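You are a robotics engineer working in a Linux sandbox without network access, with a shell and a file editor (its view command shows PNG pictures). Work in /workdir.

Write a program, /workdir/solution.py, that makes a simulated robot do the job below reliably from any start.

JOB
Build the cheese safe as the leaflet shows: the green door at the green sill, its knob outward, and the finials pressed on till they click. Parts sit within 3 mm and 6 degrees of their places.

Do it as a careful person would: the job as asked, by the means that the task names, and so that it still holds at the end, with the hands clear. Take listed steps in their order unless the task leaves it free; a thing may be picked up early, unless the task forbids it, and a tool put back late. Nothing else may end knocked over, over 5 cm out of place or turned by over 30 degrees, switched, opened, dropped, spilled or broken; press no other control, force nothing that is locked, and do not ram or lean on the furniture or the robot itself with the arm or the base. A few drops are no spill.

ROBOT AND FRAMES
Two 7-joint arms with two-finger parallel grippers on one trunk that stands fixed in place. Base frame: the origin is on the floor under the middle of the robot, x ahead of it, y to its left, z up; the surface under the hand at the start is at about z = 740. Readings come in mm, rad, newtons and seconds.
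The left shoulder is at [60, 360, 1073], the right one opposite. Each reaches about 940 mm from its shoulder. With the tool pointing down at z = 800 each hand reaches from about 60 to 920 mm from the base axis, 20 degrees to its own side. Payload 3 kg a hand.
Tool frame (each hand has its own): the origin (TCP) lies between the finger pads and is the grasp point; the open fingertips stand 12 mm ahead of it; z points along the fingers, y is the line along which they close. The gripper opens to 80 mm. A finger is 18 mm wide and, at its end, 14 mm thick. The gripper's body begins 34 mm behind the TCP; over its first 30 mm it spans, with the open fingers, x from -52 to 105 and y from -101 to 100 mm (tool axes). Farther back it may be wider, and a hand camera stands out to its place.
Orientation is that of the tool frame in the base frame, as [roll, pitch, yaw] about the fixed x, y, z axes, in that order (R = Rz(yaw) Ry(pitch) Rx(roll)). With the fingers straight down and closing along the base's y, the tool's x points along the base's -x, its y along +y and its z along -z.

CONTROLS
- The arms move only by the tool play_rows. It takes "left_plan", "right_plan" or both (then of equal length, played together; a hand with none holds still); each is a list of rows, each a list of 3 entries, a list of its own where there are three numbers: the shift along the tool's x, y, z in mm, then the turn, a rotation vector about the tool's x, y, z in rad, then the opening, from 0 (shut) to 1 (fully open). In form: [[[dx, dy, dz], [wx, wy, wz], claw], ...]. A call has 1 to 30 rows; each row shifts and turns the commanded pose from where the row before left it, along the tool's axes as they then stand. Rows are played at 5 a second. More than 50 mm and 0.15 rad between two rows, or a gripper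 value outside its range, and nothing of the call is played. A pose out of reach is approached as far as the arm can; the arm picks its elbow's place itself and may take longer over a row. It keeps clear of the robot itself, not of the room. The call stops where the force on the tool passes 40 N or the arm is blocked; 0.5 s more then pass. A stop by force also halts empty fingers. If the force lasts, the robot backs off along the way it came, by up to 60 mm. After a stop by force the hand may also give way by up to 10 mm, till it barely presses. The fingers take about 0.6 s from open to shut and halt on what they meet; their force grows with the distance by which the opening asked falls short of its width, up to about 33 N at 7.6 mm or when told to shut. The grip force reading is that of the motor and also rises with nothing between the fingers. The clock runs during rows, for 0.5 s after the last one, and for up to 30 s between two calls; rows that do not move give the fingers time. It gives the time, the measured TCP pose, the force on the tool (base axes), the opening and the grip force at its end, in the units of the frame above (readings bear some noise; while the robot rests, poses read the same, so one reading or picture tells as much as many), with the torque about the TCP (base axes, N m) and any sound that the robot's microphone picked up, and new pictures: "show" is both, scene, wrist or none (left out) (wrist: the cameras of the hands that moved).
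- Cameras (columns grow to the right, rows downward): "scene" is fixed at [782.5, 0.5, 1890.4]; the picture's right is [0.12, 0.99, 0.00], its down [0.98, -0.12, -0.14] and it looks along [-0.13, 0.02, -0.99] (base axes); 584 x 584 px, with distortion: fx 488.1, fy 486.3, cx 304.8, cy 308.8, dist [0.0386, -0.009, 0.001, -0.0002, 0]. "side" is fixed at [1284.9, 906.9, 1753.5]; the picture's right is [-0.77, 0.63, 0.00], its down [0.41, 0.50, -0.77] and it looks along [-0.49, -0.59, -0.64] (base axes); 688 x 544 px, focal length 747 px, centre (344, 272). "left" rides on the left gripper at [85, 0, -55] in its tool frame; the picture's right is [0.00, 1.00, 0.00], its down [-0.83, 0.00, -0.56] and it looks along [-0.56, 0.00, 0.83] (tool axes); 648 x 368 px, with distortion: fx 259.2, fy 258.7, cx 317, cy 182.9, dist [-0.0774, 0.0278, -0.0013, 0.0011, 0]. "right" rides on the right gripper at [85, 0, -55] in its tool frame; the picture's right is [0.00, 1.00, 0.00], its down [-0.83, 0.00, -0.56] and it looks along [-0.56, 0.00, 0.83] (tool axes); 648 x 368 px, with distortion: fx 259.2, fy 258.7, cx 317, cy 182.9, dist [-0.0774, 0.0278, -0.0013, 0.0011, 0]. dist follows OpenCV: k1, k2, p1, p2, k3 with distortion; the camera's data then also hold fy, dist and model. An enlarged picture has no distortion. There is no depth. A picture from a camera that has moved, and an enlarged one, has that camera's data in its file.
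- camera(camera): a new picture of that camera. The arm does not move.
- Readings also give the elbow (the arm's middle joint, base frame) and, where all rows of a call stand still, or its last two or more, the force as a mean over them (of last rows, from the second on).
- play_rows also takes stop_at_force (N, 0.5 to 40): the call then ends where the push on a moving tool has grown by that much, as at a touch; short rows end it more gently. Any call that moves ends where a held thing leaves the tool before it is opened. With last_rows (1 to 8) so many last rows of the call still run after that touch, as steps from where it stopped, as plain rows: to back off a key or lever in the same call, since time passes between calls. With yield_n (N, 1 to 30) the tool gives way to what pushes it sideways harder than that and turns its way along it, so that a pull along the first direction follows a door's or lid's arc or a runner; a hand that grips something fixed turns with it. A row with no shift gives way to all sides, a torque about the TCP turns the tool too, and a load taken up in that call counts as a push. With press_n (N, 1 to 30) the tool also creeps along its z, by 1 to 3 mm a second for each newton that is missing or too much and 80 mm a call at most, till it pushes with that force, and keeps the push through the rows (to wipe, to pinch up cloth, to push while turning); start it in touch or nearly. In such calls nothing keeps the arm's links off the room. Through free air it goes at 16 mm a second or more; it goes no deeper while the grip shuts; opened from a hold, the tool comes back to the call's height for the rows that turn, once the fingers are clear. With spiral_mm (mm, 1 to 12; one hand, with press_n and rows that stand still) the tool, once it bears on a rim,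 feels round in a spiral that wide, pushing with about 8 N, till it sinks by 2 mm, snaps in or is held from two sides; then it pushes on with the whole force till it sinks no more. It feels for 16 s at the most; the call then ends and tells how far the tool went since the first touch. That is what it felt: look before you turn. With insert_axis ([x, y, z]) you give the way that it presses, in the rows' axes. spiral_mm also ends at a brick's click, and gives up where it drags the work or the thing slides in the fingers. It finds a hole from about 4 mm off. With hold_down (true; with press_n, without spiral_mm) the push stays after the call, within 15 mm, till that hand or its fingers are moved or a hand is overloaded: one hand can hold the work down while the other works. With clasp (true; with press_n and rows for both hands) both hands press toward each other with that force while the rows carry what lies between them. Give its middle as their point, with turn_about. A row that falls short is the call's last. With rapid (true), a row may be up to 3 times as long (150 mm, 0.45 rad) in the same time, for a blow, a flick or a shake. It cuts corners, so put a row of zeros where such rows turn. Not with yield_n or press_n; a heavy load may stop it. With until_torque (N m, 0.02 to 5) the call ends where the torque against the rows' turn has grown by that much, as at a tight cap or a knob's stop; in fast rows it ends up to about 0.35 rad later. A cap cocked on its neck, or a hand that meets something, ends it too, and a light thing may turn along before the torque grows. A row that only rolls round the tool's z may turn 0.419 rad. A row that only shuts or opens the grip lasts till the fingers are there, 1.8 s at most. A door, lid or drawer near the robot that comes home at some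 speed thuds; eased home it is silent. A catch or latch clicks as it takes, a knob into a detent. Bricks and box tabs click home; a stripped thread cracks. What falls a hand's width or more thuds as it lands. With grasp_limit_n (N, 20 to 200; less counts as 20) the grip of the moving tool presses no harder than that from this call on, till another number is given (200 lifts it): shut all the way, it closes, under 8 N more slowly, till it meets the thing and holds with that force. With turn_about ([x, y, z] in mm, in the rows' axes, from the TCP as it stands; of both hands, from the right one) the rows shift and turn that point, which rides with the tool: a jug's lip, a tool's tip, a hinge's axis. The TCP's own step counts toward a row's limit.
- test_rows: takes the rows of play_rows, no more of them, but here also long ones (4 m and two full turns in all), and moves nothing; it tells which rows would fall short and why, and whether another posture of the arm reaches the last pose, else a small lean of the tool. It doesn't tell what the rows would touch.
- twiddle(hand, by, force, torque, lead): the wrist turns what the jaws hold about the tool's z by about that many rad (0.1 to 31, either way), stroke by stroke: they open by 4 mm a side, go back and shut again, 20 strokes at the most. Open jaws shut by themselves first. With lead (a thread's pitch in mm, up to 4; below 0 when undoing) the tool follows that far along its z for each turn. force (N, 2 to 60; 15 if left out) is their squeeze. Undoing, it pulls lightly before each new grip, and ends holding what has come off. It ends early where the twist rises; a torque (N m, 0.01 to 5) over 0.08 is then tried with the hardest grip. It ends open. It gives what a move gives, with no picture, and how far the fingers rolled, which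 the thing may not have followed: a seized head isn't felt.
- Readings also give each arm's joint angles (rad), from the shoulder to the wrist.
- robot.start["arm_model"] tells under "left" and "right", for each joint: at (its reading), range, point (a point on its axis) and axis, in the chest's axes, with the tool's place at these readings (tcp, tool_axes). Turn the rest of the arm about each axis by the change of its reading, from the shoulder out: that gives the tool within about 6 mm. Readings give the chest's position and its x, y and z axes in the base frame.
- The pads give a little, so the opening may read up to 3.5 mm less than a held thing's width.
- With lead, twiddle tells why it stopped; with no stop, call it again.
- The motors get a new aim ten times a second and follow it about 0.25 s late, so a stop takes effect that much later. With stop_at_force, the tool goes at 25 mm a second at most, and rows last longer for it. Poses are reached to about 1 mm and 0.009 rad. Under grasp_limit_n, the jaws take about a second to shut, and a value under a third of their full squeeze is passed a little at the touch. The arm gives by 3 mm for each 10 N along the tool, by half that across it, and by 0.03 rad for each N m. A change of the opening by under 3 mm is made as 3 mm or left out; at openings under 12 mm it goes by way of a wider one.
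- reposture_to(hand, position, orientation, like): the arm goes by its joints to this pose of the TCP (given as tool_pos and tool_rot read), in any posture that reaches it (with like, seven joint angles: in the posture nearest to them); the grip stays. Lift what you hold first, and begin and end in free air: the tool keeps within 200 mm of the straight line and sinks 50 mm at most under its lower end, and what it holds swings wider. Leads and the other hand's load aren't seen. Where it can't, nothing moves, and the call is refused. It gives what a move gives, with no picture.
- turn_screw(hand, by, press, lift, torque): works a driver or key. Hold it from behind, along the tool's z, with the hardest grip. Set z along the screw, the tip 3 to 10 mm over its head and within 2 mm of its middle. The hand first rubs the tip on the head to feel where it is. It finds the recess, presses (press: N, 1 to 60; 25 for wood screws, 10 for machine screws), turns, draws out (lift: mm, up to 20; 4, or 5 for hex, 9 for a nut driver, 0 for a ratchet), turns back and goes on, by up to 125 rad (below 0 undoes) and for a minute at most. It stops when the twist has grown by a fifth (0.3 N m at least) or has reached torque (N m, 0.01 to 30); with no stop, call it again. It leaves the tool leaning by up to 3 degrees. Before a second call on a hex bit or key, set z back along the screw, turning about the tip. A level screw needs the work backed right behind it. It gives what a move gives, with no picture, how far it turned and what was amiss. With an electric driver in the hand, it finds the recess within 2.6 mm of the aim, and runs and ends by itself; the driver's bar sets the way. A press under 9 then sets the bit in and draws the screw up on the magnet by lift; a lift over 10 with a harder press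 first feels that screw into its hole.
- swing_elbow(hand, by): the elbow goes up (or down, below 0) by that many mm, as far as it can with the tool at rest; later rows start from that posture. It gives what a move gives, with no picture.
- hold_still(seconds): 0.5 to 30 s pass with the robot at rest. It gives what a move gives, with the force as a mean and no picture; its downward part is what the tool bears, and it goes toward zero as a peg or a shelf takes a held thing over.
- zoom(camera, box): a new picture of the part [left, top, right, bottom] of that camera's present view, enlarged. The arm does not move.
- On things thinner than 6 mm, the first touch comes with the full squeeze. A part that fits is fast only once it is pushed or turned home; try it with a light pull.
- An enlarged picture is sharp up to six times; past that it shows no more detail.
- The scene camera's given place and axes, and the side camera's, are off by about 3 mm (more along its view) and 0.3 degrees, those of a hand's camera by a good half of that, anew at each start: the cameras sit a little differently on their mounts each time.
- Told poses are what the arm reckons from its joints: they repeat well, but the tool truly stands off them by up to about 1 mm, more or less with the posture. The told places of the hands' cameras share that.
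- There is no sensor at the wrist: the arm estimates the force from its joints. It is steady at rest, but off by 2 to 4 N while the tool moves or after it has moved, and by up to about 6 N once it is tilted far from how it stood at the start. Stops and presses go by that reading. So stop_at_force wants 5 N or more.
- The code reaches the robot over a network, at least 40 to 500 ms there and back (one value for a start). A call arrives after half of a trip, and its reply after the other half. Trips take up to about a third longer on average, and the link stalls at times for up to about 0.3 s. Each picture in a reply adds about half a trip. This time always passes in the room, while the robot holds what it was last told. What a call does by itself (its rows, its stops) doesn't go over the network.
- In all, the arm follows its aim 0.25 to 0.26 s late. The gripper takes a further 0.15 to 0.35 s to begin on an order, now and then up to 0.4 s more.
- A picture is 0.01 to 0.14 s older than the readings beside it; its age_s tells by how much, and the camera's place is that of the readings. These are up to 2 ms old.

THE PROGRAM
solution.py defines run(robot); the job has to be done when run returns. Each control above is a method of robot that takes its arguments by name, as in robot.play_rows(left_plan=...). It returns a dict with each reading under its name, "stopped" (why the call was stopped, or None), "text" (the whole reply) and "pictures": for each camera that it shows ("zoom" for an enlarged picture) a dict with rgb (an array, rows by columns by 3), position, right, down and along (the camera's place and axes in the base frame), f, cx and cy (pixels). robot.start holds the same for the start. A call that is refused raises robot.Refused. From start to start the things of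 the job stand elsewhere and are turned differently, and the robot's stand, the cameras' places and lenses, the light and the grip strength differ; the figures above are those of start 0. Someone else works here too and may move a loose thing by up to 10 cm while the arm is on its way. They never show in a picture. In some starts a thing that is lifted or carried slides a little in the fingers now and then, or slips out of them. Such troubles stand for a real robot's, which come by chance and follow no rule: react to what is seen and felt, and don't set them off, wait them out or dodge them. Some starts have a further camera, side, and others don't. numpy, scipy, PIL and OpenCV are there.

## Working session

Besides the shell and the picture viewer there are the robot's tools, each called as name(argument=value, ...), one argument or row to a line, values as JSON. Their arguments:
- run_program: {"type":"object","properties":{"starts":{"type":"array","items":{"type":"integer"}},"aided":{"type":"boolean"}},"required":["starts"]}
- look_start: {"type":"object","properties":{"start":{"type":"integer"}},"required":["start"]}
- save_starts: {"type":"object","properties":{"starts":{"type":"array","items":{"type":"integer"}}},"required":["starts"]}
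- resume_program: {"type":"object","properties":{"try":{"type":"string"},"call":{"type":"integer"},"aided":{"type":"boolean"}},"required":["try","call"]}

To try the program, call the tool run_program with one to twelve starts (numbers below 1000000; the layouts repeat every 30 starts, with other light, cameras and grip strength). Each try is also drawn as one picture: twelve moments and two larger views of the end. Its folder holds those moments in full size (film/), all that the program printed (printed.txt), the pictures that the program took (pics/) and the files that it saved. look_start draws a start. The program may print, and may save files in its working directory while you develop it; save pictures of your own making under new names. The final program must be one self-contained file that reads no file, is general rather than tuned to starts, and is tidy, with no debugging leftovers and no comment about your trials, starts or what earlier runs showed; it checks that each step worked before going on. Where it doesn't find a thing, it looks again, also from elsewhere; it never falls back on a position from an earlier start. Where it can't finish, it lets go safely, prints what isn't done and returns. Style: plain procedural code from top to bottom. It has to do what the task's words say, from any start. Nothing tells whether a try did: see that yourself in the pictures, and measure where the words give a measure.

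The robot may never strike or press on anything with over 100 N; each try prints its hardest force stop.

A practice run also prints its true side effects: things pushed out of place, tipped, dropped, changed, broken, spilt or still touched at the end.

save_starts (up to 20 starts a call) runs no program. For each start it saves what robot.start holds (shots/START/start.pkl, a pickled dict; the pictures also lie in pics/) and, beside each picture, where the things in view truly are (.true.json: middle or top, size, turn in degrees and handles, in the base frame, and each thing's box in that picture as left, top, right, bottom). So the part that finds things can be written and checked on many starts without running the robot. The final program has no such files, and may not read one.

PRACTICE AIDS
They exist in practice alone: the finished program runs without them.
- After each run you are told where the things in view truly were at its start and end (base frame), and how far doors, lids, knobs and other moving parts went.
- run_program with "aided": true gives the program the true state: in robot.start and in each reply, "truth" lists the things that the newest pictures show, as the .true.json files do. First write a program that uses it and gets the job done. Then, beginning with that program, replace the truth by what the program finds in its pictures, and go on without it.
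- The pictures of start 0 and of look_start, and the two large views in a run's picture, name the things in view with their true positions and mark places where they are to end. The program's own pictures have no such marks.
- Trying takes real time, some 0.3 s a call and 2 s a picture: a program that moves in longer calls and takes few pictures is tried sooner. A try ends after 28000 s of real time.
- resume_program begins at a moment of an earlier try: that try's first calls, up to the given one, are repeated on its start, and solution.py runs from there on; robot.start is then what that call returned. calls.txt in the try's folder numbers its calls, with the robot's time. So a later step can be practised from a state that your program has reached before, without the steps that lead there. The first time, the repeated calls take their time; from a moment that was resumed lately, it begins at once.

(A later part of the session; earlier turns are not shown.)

```bash
cd /workdir && cat src/d_arm.py src/e_motion.py
```

```text
# ---------------------------------------------------------------- the arms' reach and room

HANDS = ("left", "right")
STATE = {}            # the robot, its last reading, and what is kept for each hand
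THINGS = {}           # name -> kind, pose, and the thing or hand that bears it
REST_POSTURE = np.array([0.0, 0.0, 0.0, 1.9, 0.0, 1.2, -0.8])
HIGH = TABLE + 330    # where an empty hand travels
NEAR = 30.0           # gaps wider than this are not worked out


def arm_model(start, hand):
    model, chest = start["arm_model"][hand], frame(np.array(start["chest axes"]).T, start["chest position"])
    return {"at": np.array(model["at"]), "range": np.array(model["range"]), "points": carry(chest, model["point"]),
            "axes": unit(model["axis"]) @ chest[:3, :3].T, "tool": chest @ frame(np.array(model["tool_axes"]).T, model["tcp"])}


def arm_at(arm, postures):
    """For n postures: a point on each joint's axis, the axes, and the tool's pose."""
    angles = (postures - arm["at"])[..., None, None]
    cross = np.cross(np.eye(3), arm["axes"][:, None])
    joints = np.tile(np.eye(4), (len(postures), 7, 1, 1))
    joints[..., :3, :3] += np.sin(angles) * cross + (1 - np.cos(angles)) * (cross @ cross)
    joints[..., :3, 3] = arm["points"] - (joints[..., :3, :3] @ arm["points"][..., None])[..., 0]
    for k in range(1, 7):
        joints[:, k] = joints[:, k - 1] @ joints[:, k]
    points = (joints[..., :3, :3] @ arm["points"][..., None])[..., 0] + joints[..., :3, 3]
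    return points, (joints[..., :3, :3] @ arm["axes"][..., None])[..., 0], joints[:, 6] @ arm["tool"]


def follow(arm, postures, poses, rounds, toward=None):
    """The postures that reach the poses with the least joint motion (or nearest to toward), and by how many mm they miss."""
    for k in range(rounds + 1):
        points, axes, tools = arm_at(arm, postures)
        spin = Rotation.from_matrix(poses[:, :3, :3] @ tools[:, :3, :3].transpose(0, 2, 1)).as_rotvec()
        error = np.hstack([(poses[:, :3, 3] - tools[:, :3, 3]) / 1000, spin])
        if k == rounds:
            return postures, np.linalg.norm(error * [1000, 1000, 1000, 200, 200, 200], axis=1)
        columns = np.concatenate([np.cross(axes, tools[:, None, :3, 3] - points) / 1000, axes], 2)
        drift = 0.3 * (toward - postures) * [1, 1, 1, 0, 1, 0, 0] if toward is not None and k < rounds - 3 else 0 * postures
        wanted = error[..., None] - columns.transpose(0, 2, 1) @ drift[..., None]
        step = drift + (columns @ np.linalg.solve(columns.transpose(0, 2, 1) @ columns + 1e-4 * np.eye(6), wanted))[..., 0]
        step /= np.maximum(np.abs(step).max(1, keepdims=True) / 0.6, 1)
        postures = np.clip(postures + step, *arm["range"].T)


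def strain(arm, postures, miss):
    """A cost for postures near a joint's end or full stretch; infinite where they will not do."""
    room = np.minimum(postures - arm["range"][:, 0], arm["range"][:, 1] - postures)
    room[:, 3] = np.minimum(room[:, 3], postures[:, 3] - 0.6)
    cost = (np.maximum(0.6 - room, 0) ** 2).sum(1) * 8
    return np.where((miss < 2) & (room.min(1) > 0.13), cost, np.inf)


def postures_for(arm, poses):
    """For each pose a few postures, the elbow further in or out and the wrist either way round, and their strain."""
    seeds = np.array([REST_POSTURE + [-0.6 * swing, 0.3, swing, -0.2, 0, 0, roll] for swing in (0, -0.8, 0.8) for roll in (-1.5, 1.5)])
    seeds = np.tile(seeds, (len(poses), 1))
    postures, miss = follow(arm, seeds, np.repeat(poses, 6, 0), 16, seeds)
    cost = strain(arm, postures, miss) + 0.3 * postures[:, 2] ** 2 + 0.1 * postures[:, 4] ** 2
    return postures.reshape(-1, 6, 7), cost.reshape(-1, 6)


def gaps(poses, boxes, obstacles):
    """For each pose, the least gap between the boxes that ride on it and the obstacles (below 0: they overlap)."""
    least = np.full(len(poses), NEAR)
    a, half_a = poses[:, None] @ np.array([b[0] for b in boxes]), np.array([b[1] for b in boxes])
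    b, half_b = np.array([b[0] for b in obstacles]), np.array([b[1] for b in obstacles])
    span_a, span_b = (np.abs(a[..., :3, :3]) @ half_a[..., None])[..., 0], (np.abs(b[:, :3, :3]) @ half_b[..., None])[..., 0]
    n, i, j = np.nonzero((np.abs(a[:, :, None, :3, 3] - b[:, :3, 3]) < span_a[:, :, None] + span_b + NEAR).all(-1))
    own, other = a[n, i, :3, :3], b[j, :3, :3]
    own_axes, other_axes = own.transpose(0, 2, 1), other.transpose(0, 2, 1)
    axes = unit(np.concatenate([own_axes, other_axes, np.cross(own_axes[:, :, None], other_axes[:, None]).reshape(-1, 9, 3)], 1))
    gap = (np.abs(axes @ (a[n, i, :3, 3] - b[j, :3, 3])[..., None]) - np.abs(axes @ own) @ half_a[i, :, None]
           - np.abs(axes @ other) @ half_b[j, :, None])[..., 0]
    np.minimum.at(least, n, np.where(np.abs(axes).sum(-1) > 0.5, gap, -np.inf).max(1))
    return least


def link_gaps(arm, postures, obstacles):
    """The least gap between the obstacles and the wrist and forearm."""
    points, axes, tools = arm_at(arm, postures)
    least = np.full(len(postures), NEAR)
    for z, link in ((tools[:, :3, 2], box((-135, 135), (-55, 55), (-55, 55))),
                    (unit(points[:, 4] - points[:, 3]), box((-60, 60), (-125, 125), (-420, 55)))):
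        y = unit(axes[:, 5] - z * (axes[:, 5] * z).sum(1, keepdims=True))
        poses = np.tile(np.eye(4), (len(postures), 1, 1))
        poses[:, :3] = np.stack([np.cross(y, z), y, z, points[:, 5]], -1)
        least = np.minimum(least, gaps(poses, [link], obstacles))
    return least


def obstacles_but(*names):
    things = [t for name, t in THINGS.items() if name not in names and t["on"] not in HANDS]
    return [box((200, 1400), (-900, 900), (TABLE - 100, TABLE))] + [b for t in things for b in placed(t["pose"], SHAPES[t["kind"]]["bulk"])]


def sweep(a, b, long_way, count):
    """count poses on the way from a to b, which turns about the upright the short or the long way round."""
    spin = Rotation.from_matrix(b[:3, :3] @ a[:3, :3].T)
    z, w = spin.as_quat()[2:]
    yaw = (2 * np.arctan2(z, w) + np.pi) % (2 * np.pi) - np.pi
    tip = (Rotation.from_rotvec(-yaw * UP) * spin).as_rotvec()
    yaw -= 2 * np.pi * np.copysign(long_way, yaw)
    parts = np.arange(1, count + 1)[:, None] / count
    poses = np.tile(np.eye(4), (count, 1, 1))
    poses[:, :3, :3] = (Rotation.from_rotvec(parts * yaw * UP) * Rotation.from_rotvec(parts * tip)).as_matrix() @ a[:3, :3]
    poses[:, :3, 3] = a[:3, 3] + parts * (b[:3, 3] - a[:3, 3])
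    return poses


def at_height(pose, z):
    return raised(pose, z - pose[2, 3])


def hand_gaps(poses, opening, obstacles):
    """The least gap round the hand as it comes down on each pose; the fingers may come closer than its body."""
    way = np.concatenate([shift(0, 0, height) @ poses for height in (0, 15, 35, 60, 90)])
    least = np.minimum(gaps(way, PALM, obstacles), gaps(way, finger_boxes(opening), obstacles) + 3)
    return least.reshape(5, -1).min(0)


def pose_costs(hand, poses, opening, obstacles):
    """What it costs this hand to stand at each pose."""
    gap = hand_gaps(poses, opening, obstacles)
    free = np.flatnonzero(gap > 4)
    cost = np.full(len(poses), np.inf)
    if len(free):
        postures, costs = postures_for(STATE["arm"][hand], poses[free])
        found = np.isfinite(costs)
        costs[found] += np.where(link_gaps(STATE["arm"][hand], postures[found], obstacles) > 10, 0, np.inf)
        cost[free] = costs.min(1) + 4 / gap[free]
    return cost


def path_costs(hand, postures, paths, obstacles):
    """What it costs to follow each path of poses from its posture, as the arm would."""
    arm, cost = STATE["arm"][hand], np.zeros(len(paths))
    for k in range(paths.shape[1]):
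        live = np.flatnonzero(np.isfinite(cost))
        if len(live):
            postures[live], miss = follow(arm, postures[live], paths[live, k], 3)
            gap = link_gaps(arm, postures[live], obstacles)
            cost[live] = np.where(gap > 10, np.maximum(cost[live], strain(arm, postures[live], miss)), np.inf)
    return cost


def carrying_height(name, option):
    """The tool's height at which the gripped thing passes over all others but the leaflet."""
    corners = carry(inverse(option["grip"]), corners_of(SHAPES[THINGS[name]["kind"]]["bulk"]))
    hangs = -min((corners @ option[end][2, :3]).min() for end in ("pick", "place"))
    return max(corners_of(obstacles_but(name, "leaflet"))[:, 2].max() + 15 + hangs, HIGH - 30)


def plan_carry(name, grips, goals, opening, hands=HANDS):
    """The easiest way to take a thing to one of the goals, or None.
    grips: (cost, the tool's pose on the thing, the thing's turns that leave it looking the same); goals: (cost, pose, label)."""
    obstacles, thing, options = obstacles_but(name), THINGS[name], []
    for hand in hands:
        for grip_cost, grip, turns in grips:
            picks = thing["pose"] @ turns @ grip
            places = np.concatenate([goal @ turns @ grip for _, goal, _ in goals])
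            pick_costs = pose_costs(hand, picks, opening, obstacles)
            if not np.isfinite(pick_costs).any():
                continue
            costs = grip_cost + pick_costs[:, None] + pose_costs(hand, places, opening, obstacles)
            costs += np.repeat([cost for cost, _, _ in goals], len(turns))
            costs += 0.1 * (3 - np.einsum("aij,bij->ab", picks[:, :3, :3], places[:, :3, :3]))
            for a, b in zip(*np.nonzero(np.isfinite(costs))):
                options.append({"cost": costs[a, b], "hand": hand, "grip": grip, "pick": picks[a], "place": places[b],
                                "label": goals[b // len(turns)][2], "opening": opening})
    options.sort(key=lambda option: option["cost"])
    for first in range(0, min(len(options), 400), 40):
        plans = [plan for hand in hands for plan in with_paths(name, [o for o in options[first:first + 40] if o["hand"] == hand])]
        if plans:
            return min(plans, key=lambda plan: plan["cost"])
    return None


def with_paths(name, options):
    """Those options (of one hand) that can be carried through, each with its first posture and its way round."""
    if not options:
        return []
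    hand, obstacles, plans, paths = options[0]["hand"], obstacles_but(name), [], []
    for option in options:
        option["high"] = carrying_height(name, option)
        option["above"] = at_height(option["pick"], HIGH)
    postures, costs = postures_for(STATE["arm"][hand], np.array([option["above"] for option in options]))
    for option, own_postures, own_costs in zip(options, postures, costs):
        lifted, over = at_height(option["pick"], option["high"]), at_height(option["place"], option["high"])
        for long_way in (0, 1):
            across = sweep(lifted, over, long_way, 14)
            if gaps(across, PALM, obstacles).min() > 10:
                stops = [option["above"], option["pick"], lifted, over, option["place"], at_height(over, HIGH)]
                path = np.concatenate([across if a is lifted else sweep(a, b, 0, 3) for a, b in zip(stops, stops[1:])])
                for posture, cost in zip(own_postures[np.isfinite(own_costs)], own_costs[np.isfinite(own_costs)]):
                    plans.append(dict(option, posture=posture, long_way=long_way, cost=option["cost"] + 0.3 * cost + long_way))
                    paths.append(path)
    if not plans:
        return []
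    costs = path_costs(hand, np.array([plan["posture"] for plan in plans]), np.array(paths), obstacles)
    return [dict(plan, cost=plan["cost"] + cost) for plan, cost in zip(plans, costs) if np.isfinite(cost)]


# ---------------------------------------------------------------- moving and looking

DOWN = turn("y", 180)                 # fingers down, camera toward the robot
FAST, SLOW, GENTLE = 45.0, 9.0, 3.0   # mm a row


class Trouble(Exception):
    """A step did not go as it should."""


def reading(hand, what):
    return STATE["reading"][f"{hand}_{what}"]


def tool(hand):
    return frame(Rotation.from_euler("xyz", reading(hand, "tool_rot")).as_matrix(), reading(hand, "tool_pos"))


def set_pose(name, pose):
    """Notes where a thing is, and takes along what it bears."""
    change = pose @ inverse(THINGS[name]["pose"])
    THINGS[name]["pose"] = pose
    for other, thing in THINGS.items():
        if thing["on"] == name:
            set_pose(other, change @ thing["pose"])


def held_by(hand):
    return next((name for name, thing in THINGS.items() if thing["on"] == hand), None)


def note(hand, reply, aim=None):
    """Takes in a reply. Rows start from the commanded pose, which readings tell only roughly, so it is reckoned along."""
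    before = tool(hand)
    STATE["reading"] = reply
    STATE["clicks"] += any(word in str(reply.get("heard")) for word in ("snap", "click"))
    now = tool(hand)
    if held_by(hand):
        set_pose(held_by(hand), now @ inverse(before) @ THINGS[held_by(hand)]["pose"])
    if aim is None or np.abs(now[:3, 3] - aim[:3, 3]).max() > 1.1 or apart(now, aim)[1] > 0.8:
        STATE["aim"][hand] = now
    else:
        STATE["aim"][hand] = shift(*(0.2 * (now[:3, 3] - aim[:3, 3]))) @ aim


def play(hand, poses, step=FAST, rests=1, **options):
    """Leads the tool through the poses; gives why it was stopped, or None."""
    claw, at, rows, aims = STATE["opening"][hand] / OPEN, STATE["aim"][hand], [], []
    for pose in poses:
        mm, degrees = apart(at, pose)
        count = int(max(1, np.ceil(mm / step), np.ceil(degrees / min(step / 4, 8))))
        way, spin = (pose[:3, 3] - at[:3, 3]) / count, rotvec(at[:3, :3].T @ pose[:3, :3]) / count
        for _ in range(count):
            rows.append([(at[:3, :3].T @ way).tolist(), spin.tolist(), claw])
            at = frame(at[:3, :3] @ Rotation.from_rotvec(spin).as_matrix(), at[:3, 3] + way)
            aims.append(at)
    rows += [[[0, 0, 0], [0, 0, 0], claw]] * rests
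    aims += [at] * rests
    for first in range(0, len(rows), 30):
        reply = STATE["robot"].play_rows(**{f"{hand}_plan": rows[first:first + 30]}, **options)
        free = not reply["stopped"] and "press_n" not in options and "yield_n" not in options
        note(hand, reply, aims[first:first + 30][-1] if free else None)
        if reply["stopped"]:
            return reply["stopped"]
    return None


def move(hand, *poses, step=FAST):
    """A move through free air."""
    stopped = play(hand, poses, step)
    if stopped or apart(tool(hand), poses[-1])[0] > 6:
        raise Trouble(f"the {hand} hand did not get where it should: {stopped or 'it fell short'}")


def feel_to(hand, pose, force, step=5.0):
    """A slow move that ends at a touch; gives how many mm were left."""
    play(hand, [pose], step, stop_at_force=force)
    return apart(tool(hand), pose)[0]


def set_jaws(hand, opening):
    STATE["opening"][hand] = opening
    play(hand, [], rests=2)


def rise(hand, z, step=FAST):
    if STATE["aim"][hand][2, 3] < z - 1:
        move(hand, at_height(STATE["aim"][hand], z), step=step)


def travel(hand, pose, posture=None):
    """Takes an empty hand, high over everything, to a pose in a fresh posture."""
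    rise(hand, HIGH if lean(tool(hand) @ DOWN) < 45 else HIGH + 80)
    if abs(reading(hand, "width") - STATE["opening"][hand]) > 5:
        set_jaws(hand, STATE["opening"][hand])
    if posture is None:
        postures, costs = postures_for(STATE["arm"][hand], pose[None])
        posture = postures[0, costs.argmin()]
    try:
        note(hand, STATE["robot"].reposture_to(
            hand=hand, position=pose[:3, 3].tolist(), like=posture.tolist(),
            orientation=Rotation.from_matrix(pose[:3, :3]).as_euler("xyz").tolist()))
    except STATE["robot"].Refused:
        move(hand, pose)
    if apart(tool(hand), pose)[0] > 6:
        raise Trouble(f"the {hand} hand did not get where it should: {STATE['reading']['stopped']}")


def park(hand):
    pose = shift(350, 650 if hand == "left" else -650, HIGH + 80) @ DOWN
    if apart(tool(hand), pose)[0] > 20:
        travel(hand, pose)


def other_hand(hand):
    return HANDS[hand == "left"]


def camera_view(camera):
    """What the camera would see now, without a picture."""
    view = STATE["camera"][camera]
    return dict(view, pose=tool(camera) @ view["pose"]) if camera in HANDS else view


def look(camera, points=None):
    """A new picture; with points, an enlarged one of the part that holds them."""
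    if points is None:
        picture = STATE["robot"].camera(camera=camera)["pictures"][camera]
    else:
        view = camera_view(camera)
        pixels = np.clip(project(view, points), 0, view["size"])
        half = np.minimum(np.maximum(np.ptp(pixels, axis=0), view["size"] / 6) / 2, view["size"] / 2)
        middle = np.clip((pixels.min(0) + pixels.max(0)) / 2, half, view["size"] - half)
        corners = [int(round(v)) for v in (*(middle - half), *(middle + half))]
        picture = STATE["robot"].zoom(camera=camera, box=corners)["pictures"]["zoom"]
    view = as_view(picture, STATE["correction"].get(camera, (0, 0, 0)))
    view["hands"] = [b for hand in HANDS for b in placed(tool(hand), finger_boxes(reading(hand, "width")) + (PALM if hand != camera else []))]
    view["hiders"] = view["hands"] + [b for name in map(held_by, HANDS) if name for b in boxes_of(name)]
    return view


def boxes_of(name, which="bulk"):
    return placed(THINGS[name]["pose"], SHAPES[THINGS[name]["kind"]][which])


def room_of(name, margin=0):
    """The corners of the room that a thing takes, with a margin round it."""
    return corners_of([(pose, half + margin) for pose, half in boxes_of(name)])


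def look_round(points, count, hands=HANDS):
    """Enlarged pictures of the points from several sides, by the hand that gets there most easily."""
    middle, obstacles = points.mean(0), obstacles_but()
    poses = np.array([shift(middle[0], middle[1], max(HIGH, middle[2] + 170)) @ turn("z", yaw) @ shift(-back, 0, 0) @ DOWN
                      for yaw in range(0, 360, 30) for back in (-20, 40, 120)])
    eyes = carry_each(poses, STATE["camera"]["left"]["pose"][:3, 3])
    blockers = [b for b in obstacles if not hidden(middle, middle[None] + 1e-3, [(b[0], b[1] + 8)])[0]]
    unseen = np.array([hidden(eye, (points + middle) / 2, blockers).mean() for eye in eyes])
    costs = {hand: pose_costs(hand, poses, OPEN, obstacles) + 6 * unseen for hand in hands}
    hand = min(hands, key=lambda h: np.sort(np.minimum(costs[h], 9))[:12].sum())
    cost, views = costs[hand], []
    park(other_hand(hand))
    STATE["opening"][hand] = OPEN
    for _ in range(count):
        best = np.argmin(cost + np.array([apart(tool(hand), pose)[1] for pose in poses]) / 400)
        if not np.isfinite(cost[best]):
            raise Trouble("no hand can look there")
        travel(hand, poses[best])
        views.append(look(hand, points))
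        cost = cost + 20 * np.maximum(0.55 - np.linalg.norm(unit(eyes - middle) - unit(eyes[best] - middle), axis=1), 0)
    return views


def calibrate(hand):
    """Finds from the hand's own fingers how far its camera sits off the told place."""
    model = shape([(FINGER_EDGES + [0, reading(hand, "width") / 2, 0]) * [1, side, 1] for side in (-1, 1)])
    view = look(hand, carry(tool(hand), np.concatenate([model["edges"][:, 0] + d for d in (-6, 6)])))
    seen, support = fit([dict(view, hiders=[])], model, tool(hand), (5, 5, 5, 0, 0, 0))
    if support > 0.45:
        STATE["correction"][hand] = (tool(hand)[:3, 3] - seen[:3, 3]) @ view["pose"][:3, :3]


def begin(robot):
    STATE.update(robot=robot, reading=robot.start, correction={}, camera={}, clicks=0)
    THINGS.clear()
    STATE["arm"] = {hand: arm_model(robot.start, hand) for hand in HANDS}
    STATE["aim"] = {hand: tool(hand) for hand in HANDS}
    STATE["opening"] = {hand: OPEN for hand in HANDS}
    for camera, picture in robot.start["pictures"].items():
        view = as_view(picture)
        STATE["camera"][camera] = dict(view, pose=inverse(tool(camera)) @ view["pose"]) if camera in HANDS else view
```

```bash
cd /workdir && cat src/f_find.py src/g_job.py
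```

```text
# ---------------------------------------------------------------- finding the things

# How each large thing is searched for: its shape, its height, its turns, and points on it of a known colour.
FULL_RACK = combined([(RACK, np.eye(4))] + [(model, shift(x, y, z)) for x in RACK_SLOTS for model, y, z in ((POST, 100, 26), (PANEL, -40, 12))])
SEARCHES = {
    "floor": (FLOOR, FLOOR_THICK, 360, [(97, y, 0) for y in range(-44, 45, 11)], green),
    "roof": (ROOF, BOARD_THICK + 10, 90, [(x, y, 55) for x in (-7, 7) for y in (-7, 7)], green),
    "rack": (FULL_RACK, 0, 360, [(RACK_SLOTS[-1], y, 145) for y in range(-100, 21, 20)], green),
    "board": (BOARD, 0, 180, [], green),
    "leaflet": (LEAFLET, 0, 360, [(96 - 134 * k, y, 264 * k) for k in (0.1, 0.5, 0.9) for y in (-195, -100, 0, 100, 195)], white)}


def add_thing(name, kind, pose, on=None):
    THINGS[name] = {"kind": kind, "pose": pose, "on": on}


def named(*kinds):
    return [name for name, thing in THINGS.items() if thing["kind"] in kinds]


def built():
    return [name for name, thing in THINGS.items() if "seat" in thing]


def boxes_but(*names):
    """The boxes of all things that stand about, but these."""
    return [b for name, thing in THINGS.items() if name not in names + ("leaflet",) and thing["on"] not in HANDS for b in boxes_of(name)]


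def survey(round_number=0):
    """Pictures of the whole table from both hands, which then stand aside, and from the fixed cameras."""
    views = []
    for hand, side in zip(HANDS, (1, -1)):
        park(other_hand(hand))
        STATE["opening"][hand] = OPEN
        for x, yaw in ((520, 0), (660, -160 * side)):
            travel(hand, shift(x, side * (200 + 90 * (round_number % 3)), HIGH + 110) @ turn("z", yaw) @ DOWN)
            views.append(look(hand))
        park(hand)
    return views + [look(camera) for camera in STATE["camera"] if camera not in HANDS]


def find(kind, views, near=None):
    """The pose of a large thing, or None."""
    model, height, turns, marks, colour = SEARCHES[kind]
    found = []
    for guess in search(views, model, shift(0, 0, TABLE + height), range(0, turns, 3), marks, colour, near):
        pose, support = fit(views, model, guess, (8, 8, 3, 0, 0, 4))
        if support > 0.2 and (not marks or colour_at(views, carry(pose, marks), colour) > 0.25):
            found.append((support, pose))
    return max(found, key=lambda f: f[0])[1] if found else None


def find_finials(views):
    """Notes roughly where the loose finials are."""
    for name in named("finial"):
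        if name not in built():
            del THINGS[name]
    sill = placed(THINGS["floor"]["pose"], [box((84, 110), (-55, 55), (-8, 8))])
    green_things = [(pose, half + 3) for name in named("door", "roof", "leaflet", "finial") for pose, half in boxes_of(name)]
    spots = green_spots(views, TABLE + 23, sill + green_things)
    for name, spot in zip([f"finial {k}" for k in range(1, 5) if f"finial {k}" not in THINGS], spots):
        add_thing(name, "finial", shift(*(spot - FINIAL_MIDDLE)))


def find_everything():
    for round_number in range(3):
        views = survey(round_number)
        poses = {kind: find(kind, views) for kind in ("floor", "roof", "rack")}
        if all(pose is not None for pose in poses.values()):
            break
    else:
        raise Trouble("the floor, the roof and the rack were not all found")
    for kind, radius in (("board", 130), ("leaflet", 400)):
        poses[kind] = find(kind, views, (poses["roof"][:3, 3], radius))
    for kind, pose in poses.items():
        if pose is not None:
            add_thing(kind, kind, pose)
    for k, x in enumerate(RACK_SLOTS, 1):
        add_thing(f"post {k}", "post", poses["rack"] @ shift(x, 100, 26), "rack")
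        add_thing(*((f"panel {k}", "panel") if k < 4 else ("door", "door")), poses["rack"] @ shift(x, -40, 12), "rack")
    find_finials(views)


def refit(name, views, spread, axes=None):
    """Puts right what is noted of a thing that should be about where it was."""
    thing = THINGS[name]
    if thing["on"] in HANDS:
        views = [dict(view, hiders=view["hands"]) for view in views]
    pose, support = fit(views, SHAPES[thing["kind"]], thing["pose"], spread, axes, boxes_but(name))
    if support < 0.3:
        raise Trouble(f"the {name} is not where it was")
    set_pose(name, pose)


def refit_safe(views, spread=(5, 5, 2, 0, 0, 2.5)):
    floor = THINGS["floor"]["pose"]
    parts = ["floor"] + built()
    model = combined([(SHAPES[THINGS[name]["kind"]], inverse(floor) @ THINGS[name]["pose"]) for name in parts])
    pose, support = fit(views, model, floor, spread, None, boxes_but(*parts))
    if support < 0.3:
        raise Trouble("the safe is not where it was")
    set_pose("floor", pose)


def read_grooves(name, views):
    """Fits a standing post and finds which way its grooves face."""
    pose, others = THINGS[name]["pose"], boxes_but(name)
    fits = [fit(views, POST, pose @ turn("z", yaw), (6, 6, 3, 0, 0, 3), None, others) for yaw in (0, 90, 180, 270)]
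    pose, support = max(fits, key=lambda found: agreement(views, POST, found[0], others))
    if support < 0.3:
        raise Trouble(f"the {name} is not where it was")
    set_pose(name, pose)


def inspect_finial(name):
    """Finds from two sides how a loose finial lies."""
    middle = carry(THINGS[name]["pose"], FINIAL_MIDDLE)
    pose = finial_in(look_round(middle + corners_of([box((-38, 38), (-38, 38), (-20, 20))]), 2), middle)
    if pose is None:
        raise Trouble(f"the {name} is not where it was")
    set_pose(name, along(UP if lean(pose) < 8 else pose[:3, 2], pose[:3, 3], -UP if lean(pose) >= 8 else (1, 0, 0)))


# ---------------------------------------------------------------- the job

def spins(step):
    return np.array([turn("z", a) for a in range(0, 360, step)])


def grips_of(height, yaws, tilts, turns, offset=0):
    """Grips at a height on a thing's axis; tilt 0 is along that axis, and above 0 the camera dips."""
    return [(min((tilt / 25) ** 2, 4), shift(0, 0, height) @ turn("z", yaw) @ DOWN @ shift(offset, 0, 0) @ turn("y", tilt), turns)
            for yaw in yaws for tilt in tilts]


GRIPS = {"post": grips_of(135, (0, 90, 180, 270), (0, 15, 30, -15, -30), spins(360)),
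         "panel": grips_of(129, (90,), (0, 10, 20, -15, -30), spins(180), 22),
         "door": grips_of(129, (90, 270), (0, 10, 20, -15, -30), spins(360), 24),
         "roof": grips_of(30, (0,), (0, 15, -15, -30), spins(90)),
         "finial": grips_of(17, (0,), (0, 20, -20, -40), spins(30))}
SIDE_GRIPS = grips_of(12, (0,), (-65, -78, -90, 50, 62), spins(30))
THICK = {"post": 24, "panel": 6, "door": 6, "roof": 26, "finial": 24}
ROOF_TOP = POST_HIGH + ROOF_THICK
SEATS = {"post": [shift(x, y, 0) @ turn("z", 90 * k) for k, (x, y) in enumerate(CORNERS)],
         "panel": [turn("z", yaw) @ shift(PITCH, 0, 0) for yaw in (90, 180, 270)],
         "door": [shift(PITCH, 0, 0)],
         "roof": [shift(0, 0, POST_HIGH)],
         "finial": [shift(x, y, ROOF_TOP) for x, y in CORNERS]}
LEDGES = [turn("z", yaw) @ shift(82, y, ROOF_TOP) for yaw in (0, 90, 180, 270) for y in (-25, 25)]
# How high over its seat a part may first touch, and from how high it is measured against the safe.
ENTRY = {"post": TENON, "panel": PIN_TOP, "door": PIN_TOP, "roof": PIN_TOP - POST_HIGH, "finial": PIN_TOP - ROOF_TOP}
HOVER = {"post": 60, "panel": PIN_TOP + 12, "door": PIN_TOP + 12, "roof": 45, "finial": 30}
# How far a part may sit off in the fingers (tool axes, mm and degrees).
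PLAY = {"post": (2.5, 1.5, 4, 1, 3, 1), "panel": (3, 1.5, 3, 1, 3, 1), "door": (3, 1.5, 3, 1, 3, 1),
        "roof": (3, 2, 3, 2, 3, 4), "finial": (3, 2, 3, 2, 6, 2)}
PROBES = [(0, 0), (0, 0), (1.5, 0), (-1.5, 0), (0, 1.5), (0, -1.5), (3, 0), (-3, 0)]


def free_seats(kind):
    taken = [THINGS[name].get("seat") for name in named(kind)]
    return [k for k in range(len(SEATS[kind])) if k not in taken]


def move_held(name, pose, step=FAST):
    """Moves the hand so that the thing it holds comes to the pose."""
    hand = THINGS[name]["on"]
    move(hand, pose @ inverse(THINGS[name]["pose"]) @ tool(hand), step=step)


def take(name, plan):
    """Picks a thing up as planned, after a last look at it."""
    hand, thing = plan["hand"], THINGS[name]
    on_thing = inverse(thing["pose"]) @ plan["pick"]
    park(other_hand(hand))
    STATE["opening"][hand] = plan["opening"]
    travel(hand, plan["above"], plan["posture"])
    hover = at_height(plan["pick"], room_of(name)[:, 2].max() + 32)
    move(hand, hover, step=30)
    lying = lean(thing["pose"]) > 8
    refit(name, [look(hand, room_of(name, 10))], (6, 6, 3, 0, 0, 0 if thing["kind"] == "finial" and not lying else 4),
          frame(None, room_of(name).mean(0)))
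    pick = thing["pose"] @ on_thing
    move(hand, at_height(pick, hover[2, 3] - 10), step=SLOW)
    if feel_to(hand, pick, 10) > 3:
        raise Trouble(f"the fingers met something over the {name}")
    set_jaws(hand, 0)
    if abs(reading(hand, "width") - THICK[thing["kind"]] + 1) > 3.5:
        raise Trouble(f"the fingers did not close on the {name}")
    thing.update(on=hand, pose=tool(hand) @ inverse(on_thing))
    move(hand, raised(STATE["aim"][hand], 25), step=6)
    rise(hand, plan["high"])


def bring(name, plan, goal):
    hand = plan["hand"]
    place = goal @ inverse(THINGS[name]["pose"]) @ tool(hand)
    move(hand, *sweep(STATE["aim"][hand], at_height(place, plan["high"]), plan["long_way"], 8))


def measure(name, seat, height):
    """Hovers over the seat and measures the held part and the safe in the same picture."""
    hand, kind = THINGS[name]["on"], THINGS[name]["kind"]
    goal = THINGS["floor"]["pose"] @ seat
    target = carry(goal, corners_of([box((-60, 60), (-60, 60), (0, ENTRY[kind]))]))
    views = [look(hand, target)] if kind == "finial" else []
    move_held(name, raised(goal, height), 25)
    views.append(look(hand, np.vstack([room_of(name, 8), target])))
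    refit(name, views[-1:], PLAY[kind], tool(hand))
    if kind != "roof":
        refit_safe(views)


def lower(name, goal, entry):
    """Lowers the held thing from over the goal till it touches; gives how far over the goal it stopped."""
    thing, hand = THINGS[name], THINGS[name]["on"]
    over = raised(goal, entry + 4)
    move_held(name, over, 12)
    miss = (over[:3, 3] - thing["pose"][:3, 3]) * [1, 1, 0]
    if np.abs(miss).max() > 0.6:
        move(hand, shift(*miss) @ STATE["aim"][hand])
    feel_to(hand, raised(STATE["aim"][hand], -entry - 10), 8)
    return thing["pose"][2, 3] - goal[2, 3]


def let_go(name, opening, on):
    hand = THINGS[name]["on"]
    THINGS[name]["on"] = on
    set_jaws(hand, opening)
    move(hand, raised(STATE["aim"][hand], 40), step=SLOW)


def press(hand, clicks, forces):
    """Pushes down from a light touch, harder and harder, till there is one more click."""
    touch = STATE["aim"][hand]
    for force in forces:
        if STATE["clicks"] == clicks:
            play(hand, [raised(touch, -force * 0.3)], step=1.5)
    play(hand, [touch], step=GENTLE)
    return STATE["clicks"] > clicks


def press_head(name, hand):
    """Presses a finial that sits on its pin home with the shut fingertips."""
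    head = carry(THINGS[name]["pose"], [0, 0, FINIAL_HIGH + 12])
    poses = np.array([shift(*head) @ turn("z", yaw) @ DOWN @ turn("y", tilt) for tilt in (0, 15, -15, -30) for yaw in range(0, 360, 30)])
    costs = pose_costs(hand, poses, 0, obstacles_but(name)) + np.repeat([0, 1, 1, 3], 12)
    pose, clicks = poses[costs.argmin()], STATE["clicks"]
    STATE["opening"][hand] = 0
    travel(hand, at_height(pose, HIGH))
    move(hand, raised(pose, 15), step=25)
    feel_to(hand, raised(pose, -4), 6, GENTLE)
    clicked = press(hand, clicks, (22, 30, 38, 48))
    move(hand, raised(STATE["aim"][hand], 30), step=SLOW)
    return clicked


def set_in(name, plan):
    """Carries the held part to its seat and feels it in."""
    hand, thing, clicks = plan["hand"], THINGS[name], STATE["clicks"]
    kind = thing["kind"]
    seat = inverse(THINGS["floor"]["pose"]) @ plan["place"] @ inverse(plan["grip"])
    bring(name, plan, THINGS["floor"]["pose"] @ seat)
    for attempt, probe in enumerate(PROBES):
        if attempt < 2 or attempt % 2 == 0:
            measure(name, seat, HOVER[kind] + 7 * (attempt % 3))
        goal = THINGS["floor"]["pose"] @ seat
        side = unit(tool(hand)[:3, 1] * [1, 1, 0])
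        if lower(name, shift(*(probe[0] * np.cross(side, UP) + probe[1] * side)) @ goal, ENTRY[kind]) < 6:
            break
        move(hand, raised(STATE["aim"][hand], goal[2, 3] + ENTRY[kind] + 6 - thing["pose"][2, 3]), step=SLOW)
    else:
        raise Trouble(f"the {name} would not go in")
    clicked = kind != "finial" or press(hand, clicks, (20, 28, 35))
    let_go(name, plan["opening"], "floor")
    thing.update(pose=goal, seat=plan["label"])
    if not clicked and not press_head(name, hand):
        raise Trouble(f"the {name} did not click")


def set_down(name, plan):
    """Carries the held thing to the planned spot and sets it down there."""
    goal = plan["place"] @ inverse(plan["grip"])
    bring(name, plan, goal)
    move_held(name, raised(goal, 30), 25)
    refit(name, [look(plan["hand"], room_of(name, 10))], PLAY[THINGS[name]["kind"]], tool(plan["hand"]))
    lower(name, goal, 4)
    let_go(name, plan["opening"], None)


def put_in_place(name):
    thing = THINGS[name]
    kind, floor = thing["kind"], THINGS["floor"]["pose"]
    if kind == "finial":
        inspect_finial(name)
    if kind == "roof":
        refit_safe(look_round(room_of("floor") + [0, 0, 100], 2, [plan_carry(name, GRIPS[kind], [(0, floor @ SEATS[kind][0], 0)], 50)["hand"]]))
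    grips = GRIPS[kind] if lean(thing["pose"]) < 8 else SIDE_GRIPS
    goals = [(0, floor @ SEATS[kind][k], k) for k in free_seats(kind)]
    plan = plan_carry(name, grips, goals, THICK[kind] + 22) if lean(thing["pose"]) < 8 else None
    if plan is None and kind == "finial":
        plan = plan_carry(name, grips, [(0, floor @ ledge, None) for ledge in LEDGES], THICK[kind] + 16)
    if plan is None:
        raise Trouble(f"there is no way to put the {name} in place")
    take(name, plan)
    if plan["label"] is None:
        set_down(name, plan)
    else:
        set_in(name, plan)


def draw_floor_near():
    """Slides the floor to the middle between rack and roof board, near enough for both arms."""
    floor, rack = THINGS["floor"]["pose"], THINGS["rack"]["pose"]
    middle = (rack[:3, 3] + THINGS["roof"]["pose"][:3, 3]) / 2
    if floor[0, 3] < max(rack[0, 3] - 25, 640):
        return
    home = shift(max(rack[0, 3] - 35, 600), middle[1], floor[2, 3]) @ turn("z", heading(rack) + np.round((heading(floor) - heading(rack)) / 90) * 90)
    grips = np.array([shift(0, 0, 12) @ turn("z", yaw) @ DOWN for yaw in (0, 90, 180, 270)])
    costs = np.array([pose_costs(hand, raised(floor, 8) @ grips, OPEN, obstacles_but("floor")) + pose_costs(hand, raised(home, 8) @ grips, OPEN, obstacles_but("floor"))
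                      for hand in HANDS])
    which, best = np.unravel_index(costs.argmin(), costs.shape)
    hand, grip = HANDS[which], grips[best]
    park(other_hand(hand))
    STATE["opening"][hand] = OPEN
    travel(hand, at_height(home @ grip, HIGH))
    move(hand, raised(floor @ grip, 190))
    refit_safe([look(hand, room_of("floor", 20))], (8, 8, 3, 0, 0, 3))
    floor = THINGS["floor"]["pose"]
    move(hand, raised(floor @ grip, 15), step=30)
    feel_to(hand, raised(floor @ grip, -6), 6, GENTLE)
    play(hand, [], rests=5, press_n=15)
    before = tool(hand)
    play(hand, [home @ inverse(floor) @ STATE["aim"][hand]], step=5, press_n=15)
    moved = tool(hand) @ inverse(before) @ floor
    set_pose("floor", shift(*moved[:2, 3], floor[2, 3]) @ turn("z", heading(moved)))
    move(hand, raised(STATE["aim"][hand], 20), step=SLOW)
    move(hand, raised(STATE["aim"][hand], 170))
    refit_safe([look(hand, room_of("floor", 20))], (12, 12, 3, 0, 0, 6))


def run(robot):
    begin(robot)
    for hand in HANDS:
        calibrate(hand)
    find_everything()
    draw_floor_near()
    views = look_round(np.vstack([room_of(name) for name in named("post")]), 2)
    for name in named("post"):
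        read_grooves(name, views)
    for kind in ("post", "panel", "door", "roof", "finial"):
        for name in named(kind):
            while name not in built():
                put_in_place(name)
    for hand in HANDS:
        park(hand)
```

```bash
cd /workdir && cat dev/a_log.py dev/c_diag.py dev/d_stop.py; cat lib.py vf.py build.sh; cat t7.py; ls; ls runs
```

```text
# ================================================================ DEV
import pickle, time as _time
DEV={'n':0,'pic':0,'fits':[],'t0':_time.time()}
def _show(T): return f"{np.round(T[:3,3],1).tolist()} y{heading(T):.1f} l{lean(T):.1f}"
class _Robot:
    def __init__(s,r): s.r=r; s.start=r.start; s.Refused=r.Refused
    def __getattr__(s,n):
        f=getattr(s.r,n)
        def g(**k):
            DEV['n']+=1
            try: r=f(**k)
            except s.r.Refused as e:
                print(f"    #{DEV['n']} {n} REFUSED {str(e)[:200]}"); raise
            for c,p in (r.get('pictures') or {}).items(): p['tag']=DEV['pic']; DEV['pic']+=1
            if 'truth' in r and r['truth']: DEV['truth']=r['truth']
            ex=[l for l in r['text'].split('\n') if l and not l.startswith(('left_','right_','chest','time','left joints','right joints','truth','stops so far'))]
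            if 'heard' in r['text'] and not DEV.get('hk'): DEV['hk']=1; print('KEYS',{k:v for k,v in r.items() if k not in('text','pictures','truth') and not k.startswith(('left','right','chest'))})
            if n in('play_rows','reposture_to','hold_still') and (r['stopped'] or ex):
                h='left' if 'left_plan' in k or k.get('hand')=='left' else 'right'
                print(f"    #{DEV['n']} {h[0]} {r[h+'_tool_pos']} F{r[h+'_force']} w{r[h+'_width']} {({a:b for a,b in k.items() if 'plan' not in a and a!='insert_axis'} if n=='play_rows' else n)} | "+' / '.join(ex).replace('the force on the tool changed by as much as was asked','TOUCH').replace("; the commanded pose now lies on the row's line, as far along as the tool got",'')[:260])
            return r
        return g
_as_view=as_view
def as_view(p,correction=(0,0,0)):
    v=_as_view(p,correction); v['tag']=p.get('tag'); return v
_fit=fit
def fit(views,model,pose,spread,axes=None,others=()):
    P,s=_fit(views,model,pose,spread,axes,others)
    if not DEV.get('quiet'):
        A=pose if axes is None else axes; D=inverse(A)@P@inverse(pose)@A
        kind=next((k for k,m in SHAPES.items() if m is model),'comb')
        print(f"    fit{len(DEV['fits'])} {kind} {[v.get('tag') for v in views]} s{s:.2f} d{np.round(D[:3,3],1).tolist()} r{np.round(rotvec(D[:3,:3])/DEG,1).tolist()} -> {_show(P)}")
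        DEV['fits'].append(dict(views=[{k:x for k,x in v.items() if k!='rgb'} for v in views],model=kind if kind!='comb' else model,pose=pose,spread=spread,axes=axes,others=others,result=P))
    return P,s
_plan=plan_carry
def plan_carry(name,*a,**k):
    p=_plan(name,*a,**k)
    print(f"#{DEV['n']} t{STATE['reading']['time']:.0f} plan {name}:", None if p is None else f"{p['hand']} c{p['cost']:.1f} to {p['label']} tilt {lean(p['pick']@DOWN):.0f}/{lean(p['place']@DOWN):.0f} yaw {heading(p['pick']@DOWN):.0f}/{heading(p['place']@DOWN):.0f} long {p['long_way']} q{p['posture'].round(1).tolist()}")
    return p
_run=run
def run(robot):
    for c,p in robot.start['pictures'].items(): p['tag']=f'000_{c}'
    DEV['truth']=robot.start.get('truth')
    try: _run(_Robot(robot))
    finally:
        pickle.dump(DEV['fits'],open('fits.pkl','wb')); print('calls',DEV['n'],'sim',STATE['reading']['time'],'real',round(_time.time()-DEV['t0']),'corr',{h:np.round(c,1).tolist() for h,c in STATE['correction'].items()})
def _truth_dump(tag):
    t=[]
    for c in STATE['camera']:
        if c not in HANDS: STATE['robot'].camera(camera=c); t+=DEV['truth'] or []
    t={(x['name'],str(x.get('centre'))):x for x in t}.values()
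    print('TRUTH',tag,'; '.join(f"{x['name'].split()[-1]} {[int(v) for v in x['centre']]} {x.get('yaw'):.0f}"+(f" t{x['tilt']}" if x.get('tilt') else '') for x in t if 'centre' in x and x['name'].split()[-1] in('floor','post','panel','door','roof','finial','board','leaflet')))
_fe=find_everything
def find_everything():
    DEV['quiet']=True; _fe(); DEV['quiet']=False
    print('FOUND','; '.join(f"{n} {_show(t['pose'])}" for n,t in THINGS.items() if t['on']!='rack'))
_find=find
def find(kind,views,near=None):
    P=_find(kind,views,near)
    m=SEARCHES[kind]
    print('    find',kind,None if P is None else (round(_fit(views,m[0],P,(1,1,1,0,0,.5))[1],2), round(colour_at(views,carry(P,m[3]),m[4]),2) if m[3] else ''))
    return P
_rg=read_grooves
def read_grooves(name,views):
    DEV['quiet']=True; _rg(name,views); DEV['quiet']=False
    P=THINGS[name]['pose']; print('    grooves',name,_show(P),[round(agreement(views,POST,P@turn('z',a),boxes_but(name))) for a in (0,90,180,270)])
_fi=finial_in
def finial_in(views,point):
    DEV['quiet']=True; P=_fi(views,point); DEV['quiet']=False
    print('    finial_in',[v['tag'] for v in views],np.round(point).tolist(),None if P is None else (np.round(carry(P,[0,0,16.5]),1).tolist(),np.round(P[:3,2],2).tolist(),round(_fit(views,FINIAL,P,(1,1,1,1,1,0))[1],2)))
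    return P
_run2=_run
def _run(robot):
    try: _run2(robot)
    except Trouble as e:
        print('TROUBLE',e); _truth_dump('at trouble')
        for h in HANDS: look(h)
import glob,pickle,json,time
for _f in sorted(glob.glob('/workdir/src/*.py')): exec(compile(open(_f).read(),_f,'exec'))
from PIL import Image
def L(f): return pickle.load(open(f,'rb'))
def draw(view,items,scale=1,others=()):
    im=cv2.resize(np.clip(view['rgb'],0,255).astype(np.uint8),None,fx=scale,fy=scale,interpolation=cv2.INTER_CUBIC)
    for (m,T),col in zip(items,[(0,255,255),(255,0,255),(255,255,255),(0,0,255)]*9):
        P,_=edge_points(view,m,T,others,1500)
        for u in project(view,P): cv2.circle(im,tuple(np.rint((u*scale-.5)*8).astype(int)),6,col,-1,cv2.LINE_AA,3)
    return im
def tile(ims,out,cols):
    w=max(i.shape[1] for i in ims);h=max(i.shape[0] for i in ims)
    W=Image.new('RGB',(cols*w,(len(ims)+cols-1)//cols*h))
    for k,i in enumerate(ims): W.paste(Image.fromarray(i),(k%cols*w,k//cols*h))
    W.save(out)
def show(T): return f"{np.round(T[:3,3],2).tolist()} yaw {heading(T):.2f} lean {lean(T):.2f}"
def runs(n): return sorted(glob.glob(f'/workdir/runs/{int(n):03d}_*'))[0]+'/'
def picture(d,tag):
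    if isinstance(tag,int): tag=[f.split('/')[-1][:-5] for f in sorted(glob.glob(d+'pics/*.json'),key=lambda f:int(f.split('/')[-1].split('_')[0])) if '/000_' not in f and 'true' not in f][tag]
    p=json.load(open(d+'pics/'+tag+'.json')); p['rgb']=np.array(Image.open(d+'pics/'+tag+'.png').convert('RGB')); return p
def loadfit(n,k):
    d=runs(n); f=dict(L(d+'fits.pkl')[k])
    f['views']=[dict(v,rgb=as_view(picture(d,v['tag']))['rgb']) for v in f['views']]
    if isinstance(f['model'],str): f['model']=SHAPES[f['model']]
    return f
# vf.py run fit fit ... : overlays (magenta prior, cyan result)
from lib import *
import sys
ims=[]
for k in sys.argv[2:]:
    f=loadfit(sys.argv[1],int(k))
    for v in f['views']: ims.append(draw(v,[(f['model'],f['result'])],1.5 if max(v['size'])<=700 else 1,f['others']))
tile(ims,'pics/a.png',2 if max(i.shape[1] for i in ims)>700 else 3)
#!/bin/bash
# build.sh [dev files...]
cd /workdir; cat src/*.py > solution.py; for f in "$@"; do cat dev/$f*.py >> solution.py; done; python -m py_compile solution.py && wc -l solution.py
from t4 import *
LOADED=combined([(RACK,np.eye(4))]+[(POST,shift(x,100,26)) for x in RACK_SLOTS]+[(PANEL,shift(x,-40,12)) for x in RACK_SLOTS])
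jobs={'floor':(FLOOR,shift(0,0,764),range(0,360,3),[(97,y,0) for y in range(-44,45,11)],green),
'roof':(ROOF,shift(0,0,762),range(0,90,3),[(x,y,55) for x in (-7,7) for y in (-7,7)],green),
'rack':(LOADED,shift(0,0,740),range(0,360,3),[],green),
'board':(BOARD,shift(0,0,740),range(0,180,3),[],green),
'leaflet':(LEAFLET,shift(0,0,740),range(0,360,3),[(96-134*k,y,264*k) for k in (.1,.5,.9) for y in (-195,-100,0,100,195)],white)}
for i in map(int,sys.argv[1:]):
    load(i); s=L(f'shots/{i}/start.pkl'); views=[as_view(s['pictures'][c]) for c in ('scene','left','right')]; out=[]
    for n,(m,rest,yaws,marks,col) in jobs.items():
        t0=time.time(); c=search(views,m,rest,yaws,marks,col,3); T=THINGS[n]['pose']
        e=[np.linalg.norm(p[:2,3]-T[:2,3]) for _,p in c]; da=(heading(c[0][1])-heading(T)+180)%360-180
        out.append(f"{n} {e[0]:.0f}mm {da:.0f}d {c[0][0]:.2f}/{c[1][0]:.2f}"+('' if e[0]<(10 if n!='leaflet' else 45) else ' BAD'+str(np.round(e))))
    print(i,' | '.join(out),round(time.time()-t0,1))
__pycache__
base.py
build.sh
dev
dump.py
lib.py
pics
runs
sheet.py
shots
solution.py
src
start0
t1.py
t2.py
t3.py
t4.py
t5.py
t6.py
t7.py
t_kin.py
vf.py
viz.py
003_start0
004_start0
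005_start0
006_start0
007_start0
008_start6
009_start0
010_start0
011_start0
012_start1
012_start2
012_start3
012_start4
```

```bash
cd /workdir && cut -c1-220 runs/012_start4/printed.txt | head -90; ls runs/012_start4 runs/012_start4/pics | head -70
```

```text
    fit0 comb [0] s0.80 d[0.7, 0.4, -2.6] r[0.0, -0.0, -0.0] -> [592.4, 137.8, 1024.7] y180.0 l180.0
    fit1 comb [1] s0.77 d[0.8, -1.4, -0.5] r[0.0, -0.0, -0.0] -> [585.8, -351.1, 1092.7] y180.0 l180.0
    find floor (0.24, np.float64(0.37))
    find roof (0.46, np.float64(0.95))
    find rack (0.44, np.float64(0.87))
    find board (0.53, '')
    find leaflet (0.46, np.float64(0.66))
FOUND floor [518.1, 102.3, 763.7] y93.8 l0.0; roof [540.4, 201.6, 760.6] y1.4 l0.0; rack [570.7, -344.3, 740.9] y-0.0 l0.0; board [568.8, 202.4, 739.9] y1.6 l0.0; leaflet [295.4, 274.3, 736.0] y0.4 l0.0; finial 1 [690.0,
    grooves post 1 [465.9, -248.5, 763.9] y0.5 l0.0 [174, 140, 60, 94]
    grooves post 2 [535.2, -246.4, 766.4] y87.4 l0.0 [105, 41, 27, 91]
    grooves post 3 [604.6, -244.5, 764.7] y-179.7 l0.0 [181, 151, 80, 110]
    grooves post 4 [674.5, -245.5, 767.1] y89.2 l0.0 [188, 118, 67, 137]
#20 t49 plan post 1: left c0.5 to 3 tilt 0/0 yaw -179/-176 long 0 q[1.1, 0.6, -0.2, 1.2, 0.1, 1.4, -2.2]
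    fit2 post [10] s0.58 d[-0.9, 4.9, 0.1] r[-0.0, 0.0, 0.9] -> [465.0, -243.7, 764.0] y1.5 l0.0
    fit3 post [11] s0.62 d[1.0, -0.5, -0.4] r[-0.4, -0.2, -0.1] -> [444.3, 16.7, 823.8] y3.9 l0.6
    fit4 comb [11] s0.34 d[0.6, 2.2, 0.5] r[0.0, 0.0, -1.0] -> [515.9, 102.8, 764.1] y92.8 l0.0
    #36 l [439.0, 18.3, 909.8] F[0.3, -1.3, 1.3] w24.1 {'stop_at_force': 8} | stopped in row 3 (left hand): TOUCH
    fit5 post [12] s0.61 d[0.3, -0.2, -0.5] r[0.2, -0.2, 0.1] -> [439.3, 19.6, 831.7] y2.8 l0.1
    fit6 comb [12] s0.39 d[-1.5, 2.0, 0.3] r[0.0, -0.0, -2.9] -> [514.0, 101.2, 764.4] y89.9 l0.0
    #42 l [431.8, 19.9, 909.6] F[1.3, 0.2, 1.4] w24.1 {'stop_at_force': 8} | stopped in row 3 (left hand): TOUCH
    fit7 post [13] s0.60 d[-0.1, -0.2, 0.3] r[-0.0, 0.0, 0.0] -> [433.7, 22.0, 838.3] y0.1 l0.3
    fit8 comb [13] s0.39 d[-0.2, 3.0, 0.6] r[0.0, -0.0, 0.0] -> [511.0, 101.0, 765.0] y89.9 l0.0
    #47 l [428.7, 20.3, 909.6] F[0.3, -0.9, 1.1] w24.1 {'stop_at_force': 8} | stopped in row 4 (left hand): TOUCH
    #51 l [432.2, 19.6, 909.8] F[1.0, 0.1, 1.1] w24.1 {'stop_at_force': 8} | stopped in row 4 (left hand): TOUCH
    fit9 post [14] s0.58 d[0.2, 0.5, -0.1] r[0.0, -0.2, 0.0] -> [430.5, 21.3, 831.8] y-0.5 l0.4
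    fit10 comb [14] s0.42 d[-0.4, 0.3, -1.1] r[-0.0, 0.0, 0.1] -> [510.7, 100.6, 763.9] y90.1 l0.0
    #57 l [429.7, 19.6, 909.6] F[0.0, -1.0, 1.8] w24.1 {'stop_at_force': 8} | stopped in row 3 (left hand): TOUCH
    #61 l [429.0, 21.8, 909.7] F[1.1, -0.6, -0.2] w24.1 {'stop_at_force': 8} | stopped in row 3 (left hand): TOUCH
    fit11 post [15] s0.58 d[0.1, -0.4, 0.2] r[-0.0, -0.0, -0.1] -> [430.0, 22.1, 823.5] y0.1 l0.4
    fit12 comb [15] s0.41 d[0.2, 0.3, -0.2] r[-0.0, -0.0, -0.0] -> [510.3, 100.7, 763.7] y90.0 l0.0
    #67 l [425.9, 18.2, 909.5] F[1.1, -0.5, 0.1] w24.1 {'stop_at_force': 8} | stopped in row 3 (left hand): the force on the tool passed its limit at 40 N (the readings are from after the stop); the commanded pose is now
    #70 l [431.6, 19.9, 909.6] F[-0.1, -0.7, 0.1] w24.1 {'stop_at_force': 8} | stopped in row 3 (left hand): TOUCH
TROUBLE the post 1 would not go in
TRUTH at trouble floor [528, -60, 752] 94; post [675, -245, 844] 90; post [605, -245, 844] 180; post [535, -245, 844] 90; post [432, 20, 861] 0; door [681, -385, 821] 90; panel [605, -385, 821] 90; panel [535, -385, 821]
calls 75 sim 135.8 real 169 corr {'left': [-0.4, -0.9, 2.5], 'right': [1.4, 0.4, 0.8]}
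runs/012_start4:
calls.txt
film
film.png
fits.pkl
pics
printed.txt
solution.py

runs/012_start4/pics:
000_left.json
000_left.png
000_right.json
000_right.png
000_scene.json
000_scene.png
000_side.json
000_side.png
001_zoom.json
001_zoom.png
002_zoom.json
002_zoom.png
007_left.json
007_left.png
010_left.json
010_left.png
014_right.json
014_right.png
017_right.json
017_right.png
019_scene.json
019_scene.png
020_side.json
020_side.png
023_zoom.json
023_zoom.png
026_zoom.json
026_zoom.png
033_zoom.json
033_zoom.png
044_zoom.json
044_zoom.png
051_zoom.json
051_zoom.png
059_zoom.json
059_zoom.png
070_zoom.json
070_zoom.png
082_zoom.json
082_zoom.png
092_scene.json
092_scene.png
093_side.json
093_side.png
094_left.json
094_left.png
095_right.json
095_right.png
```

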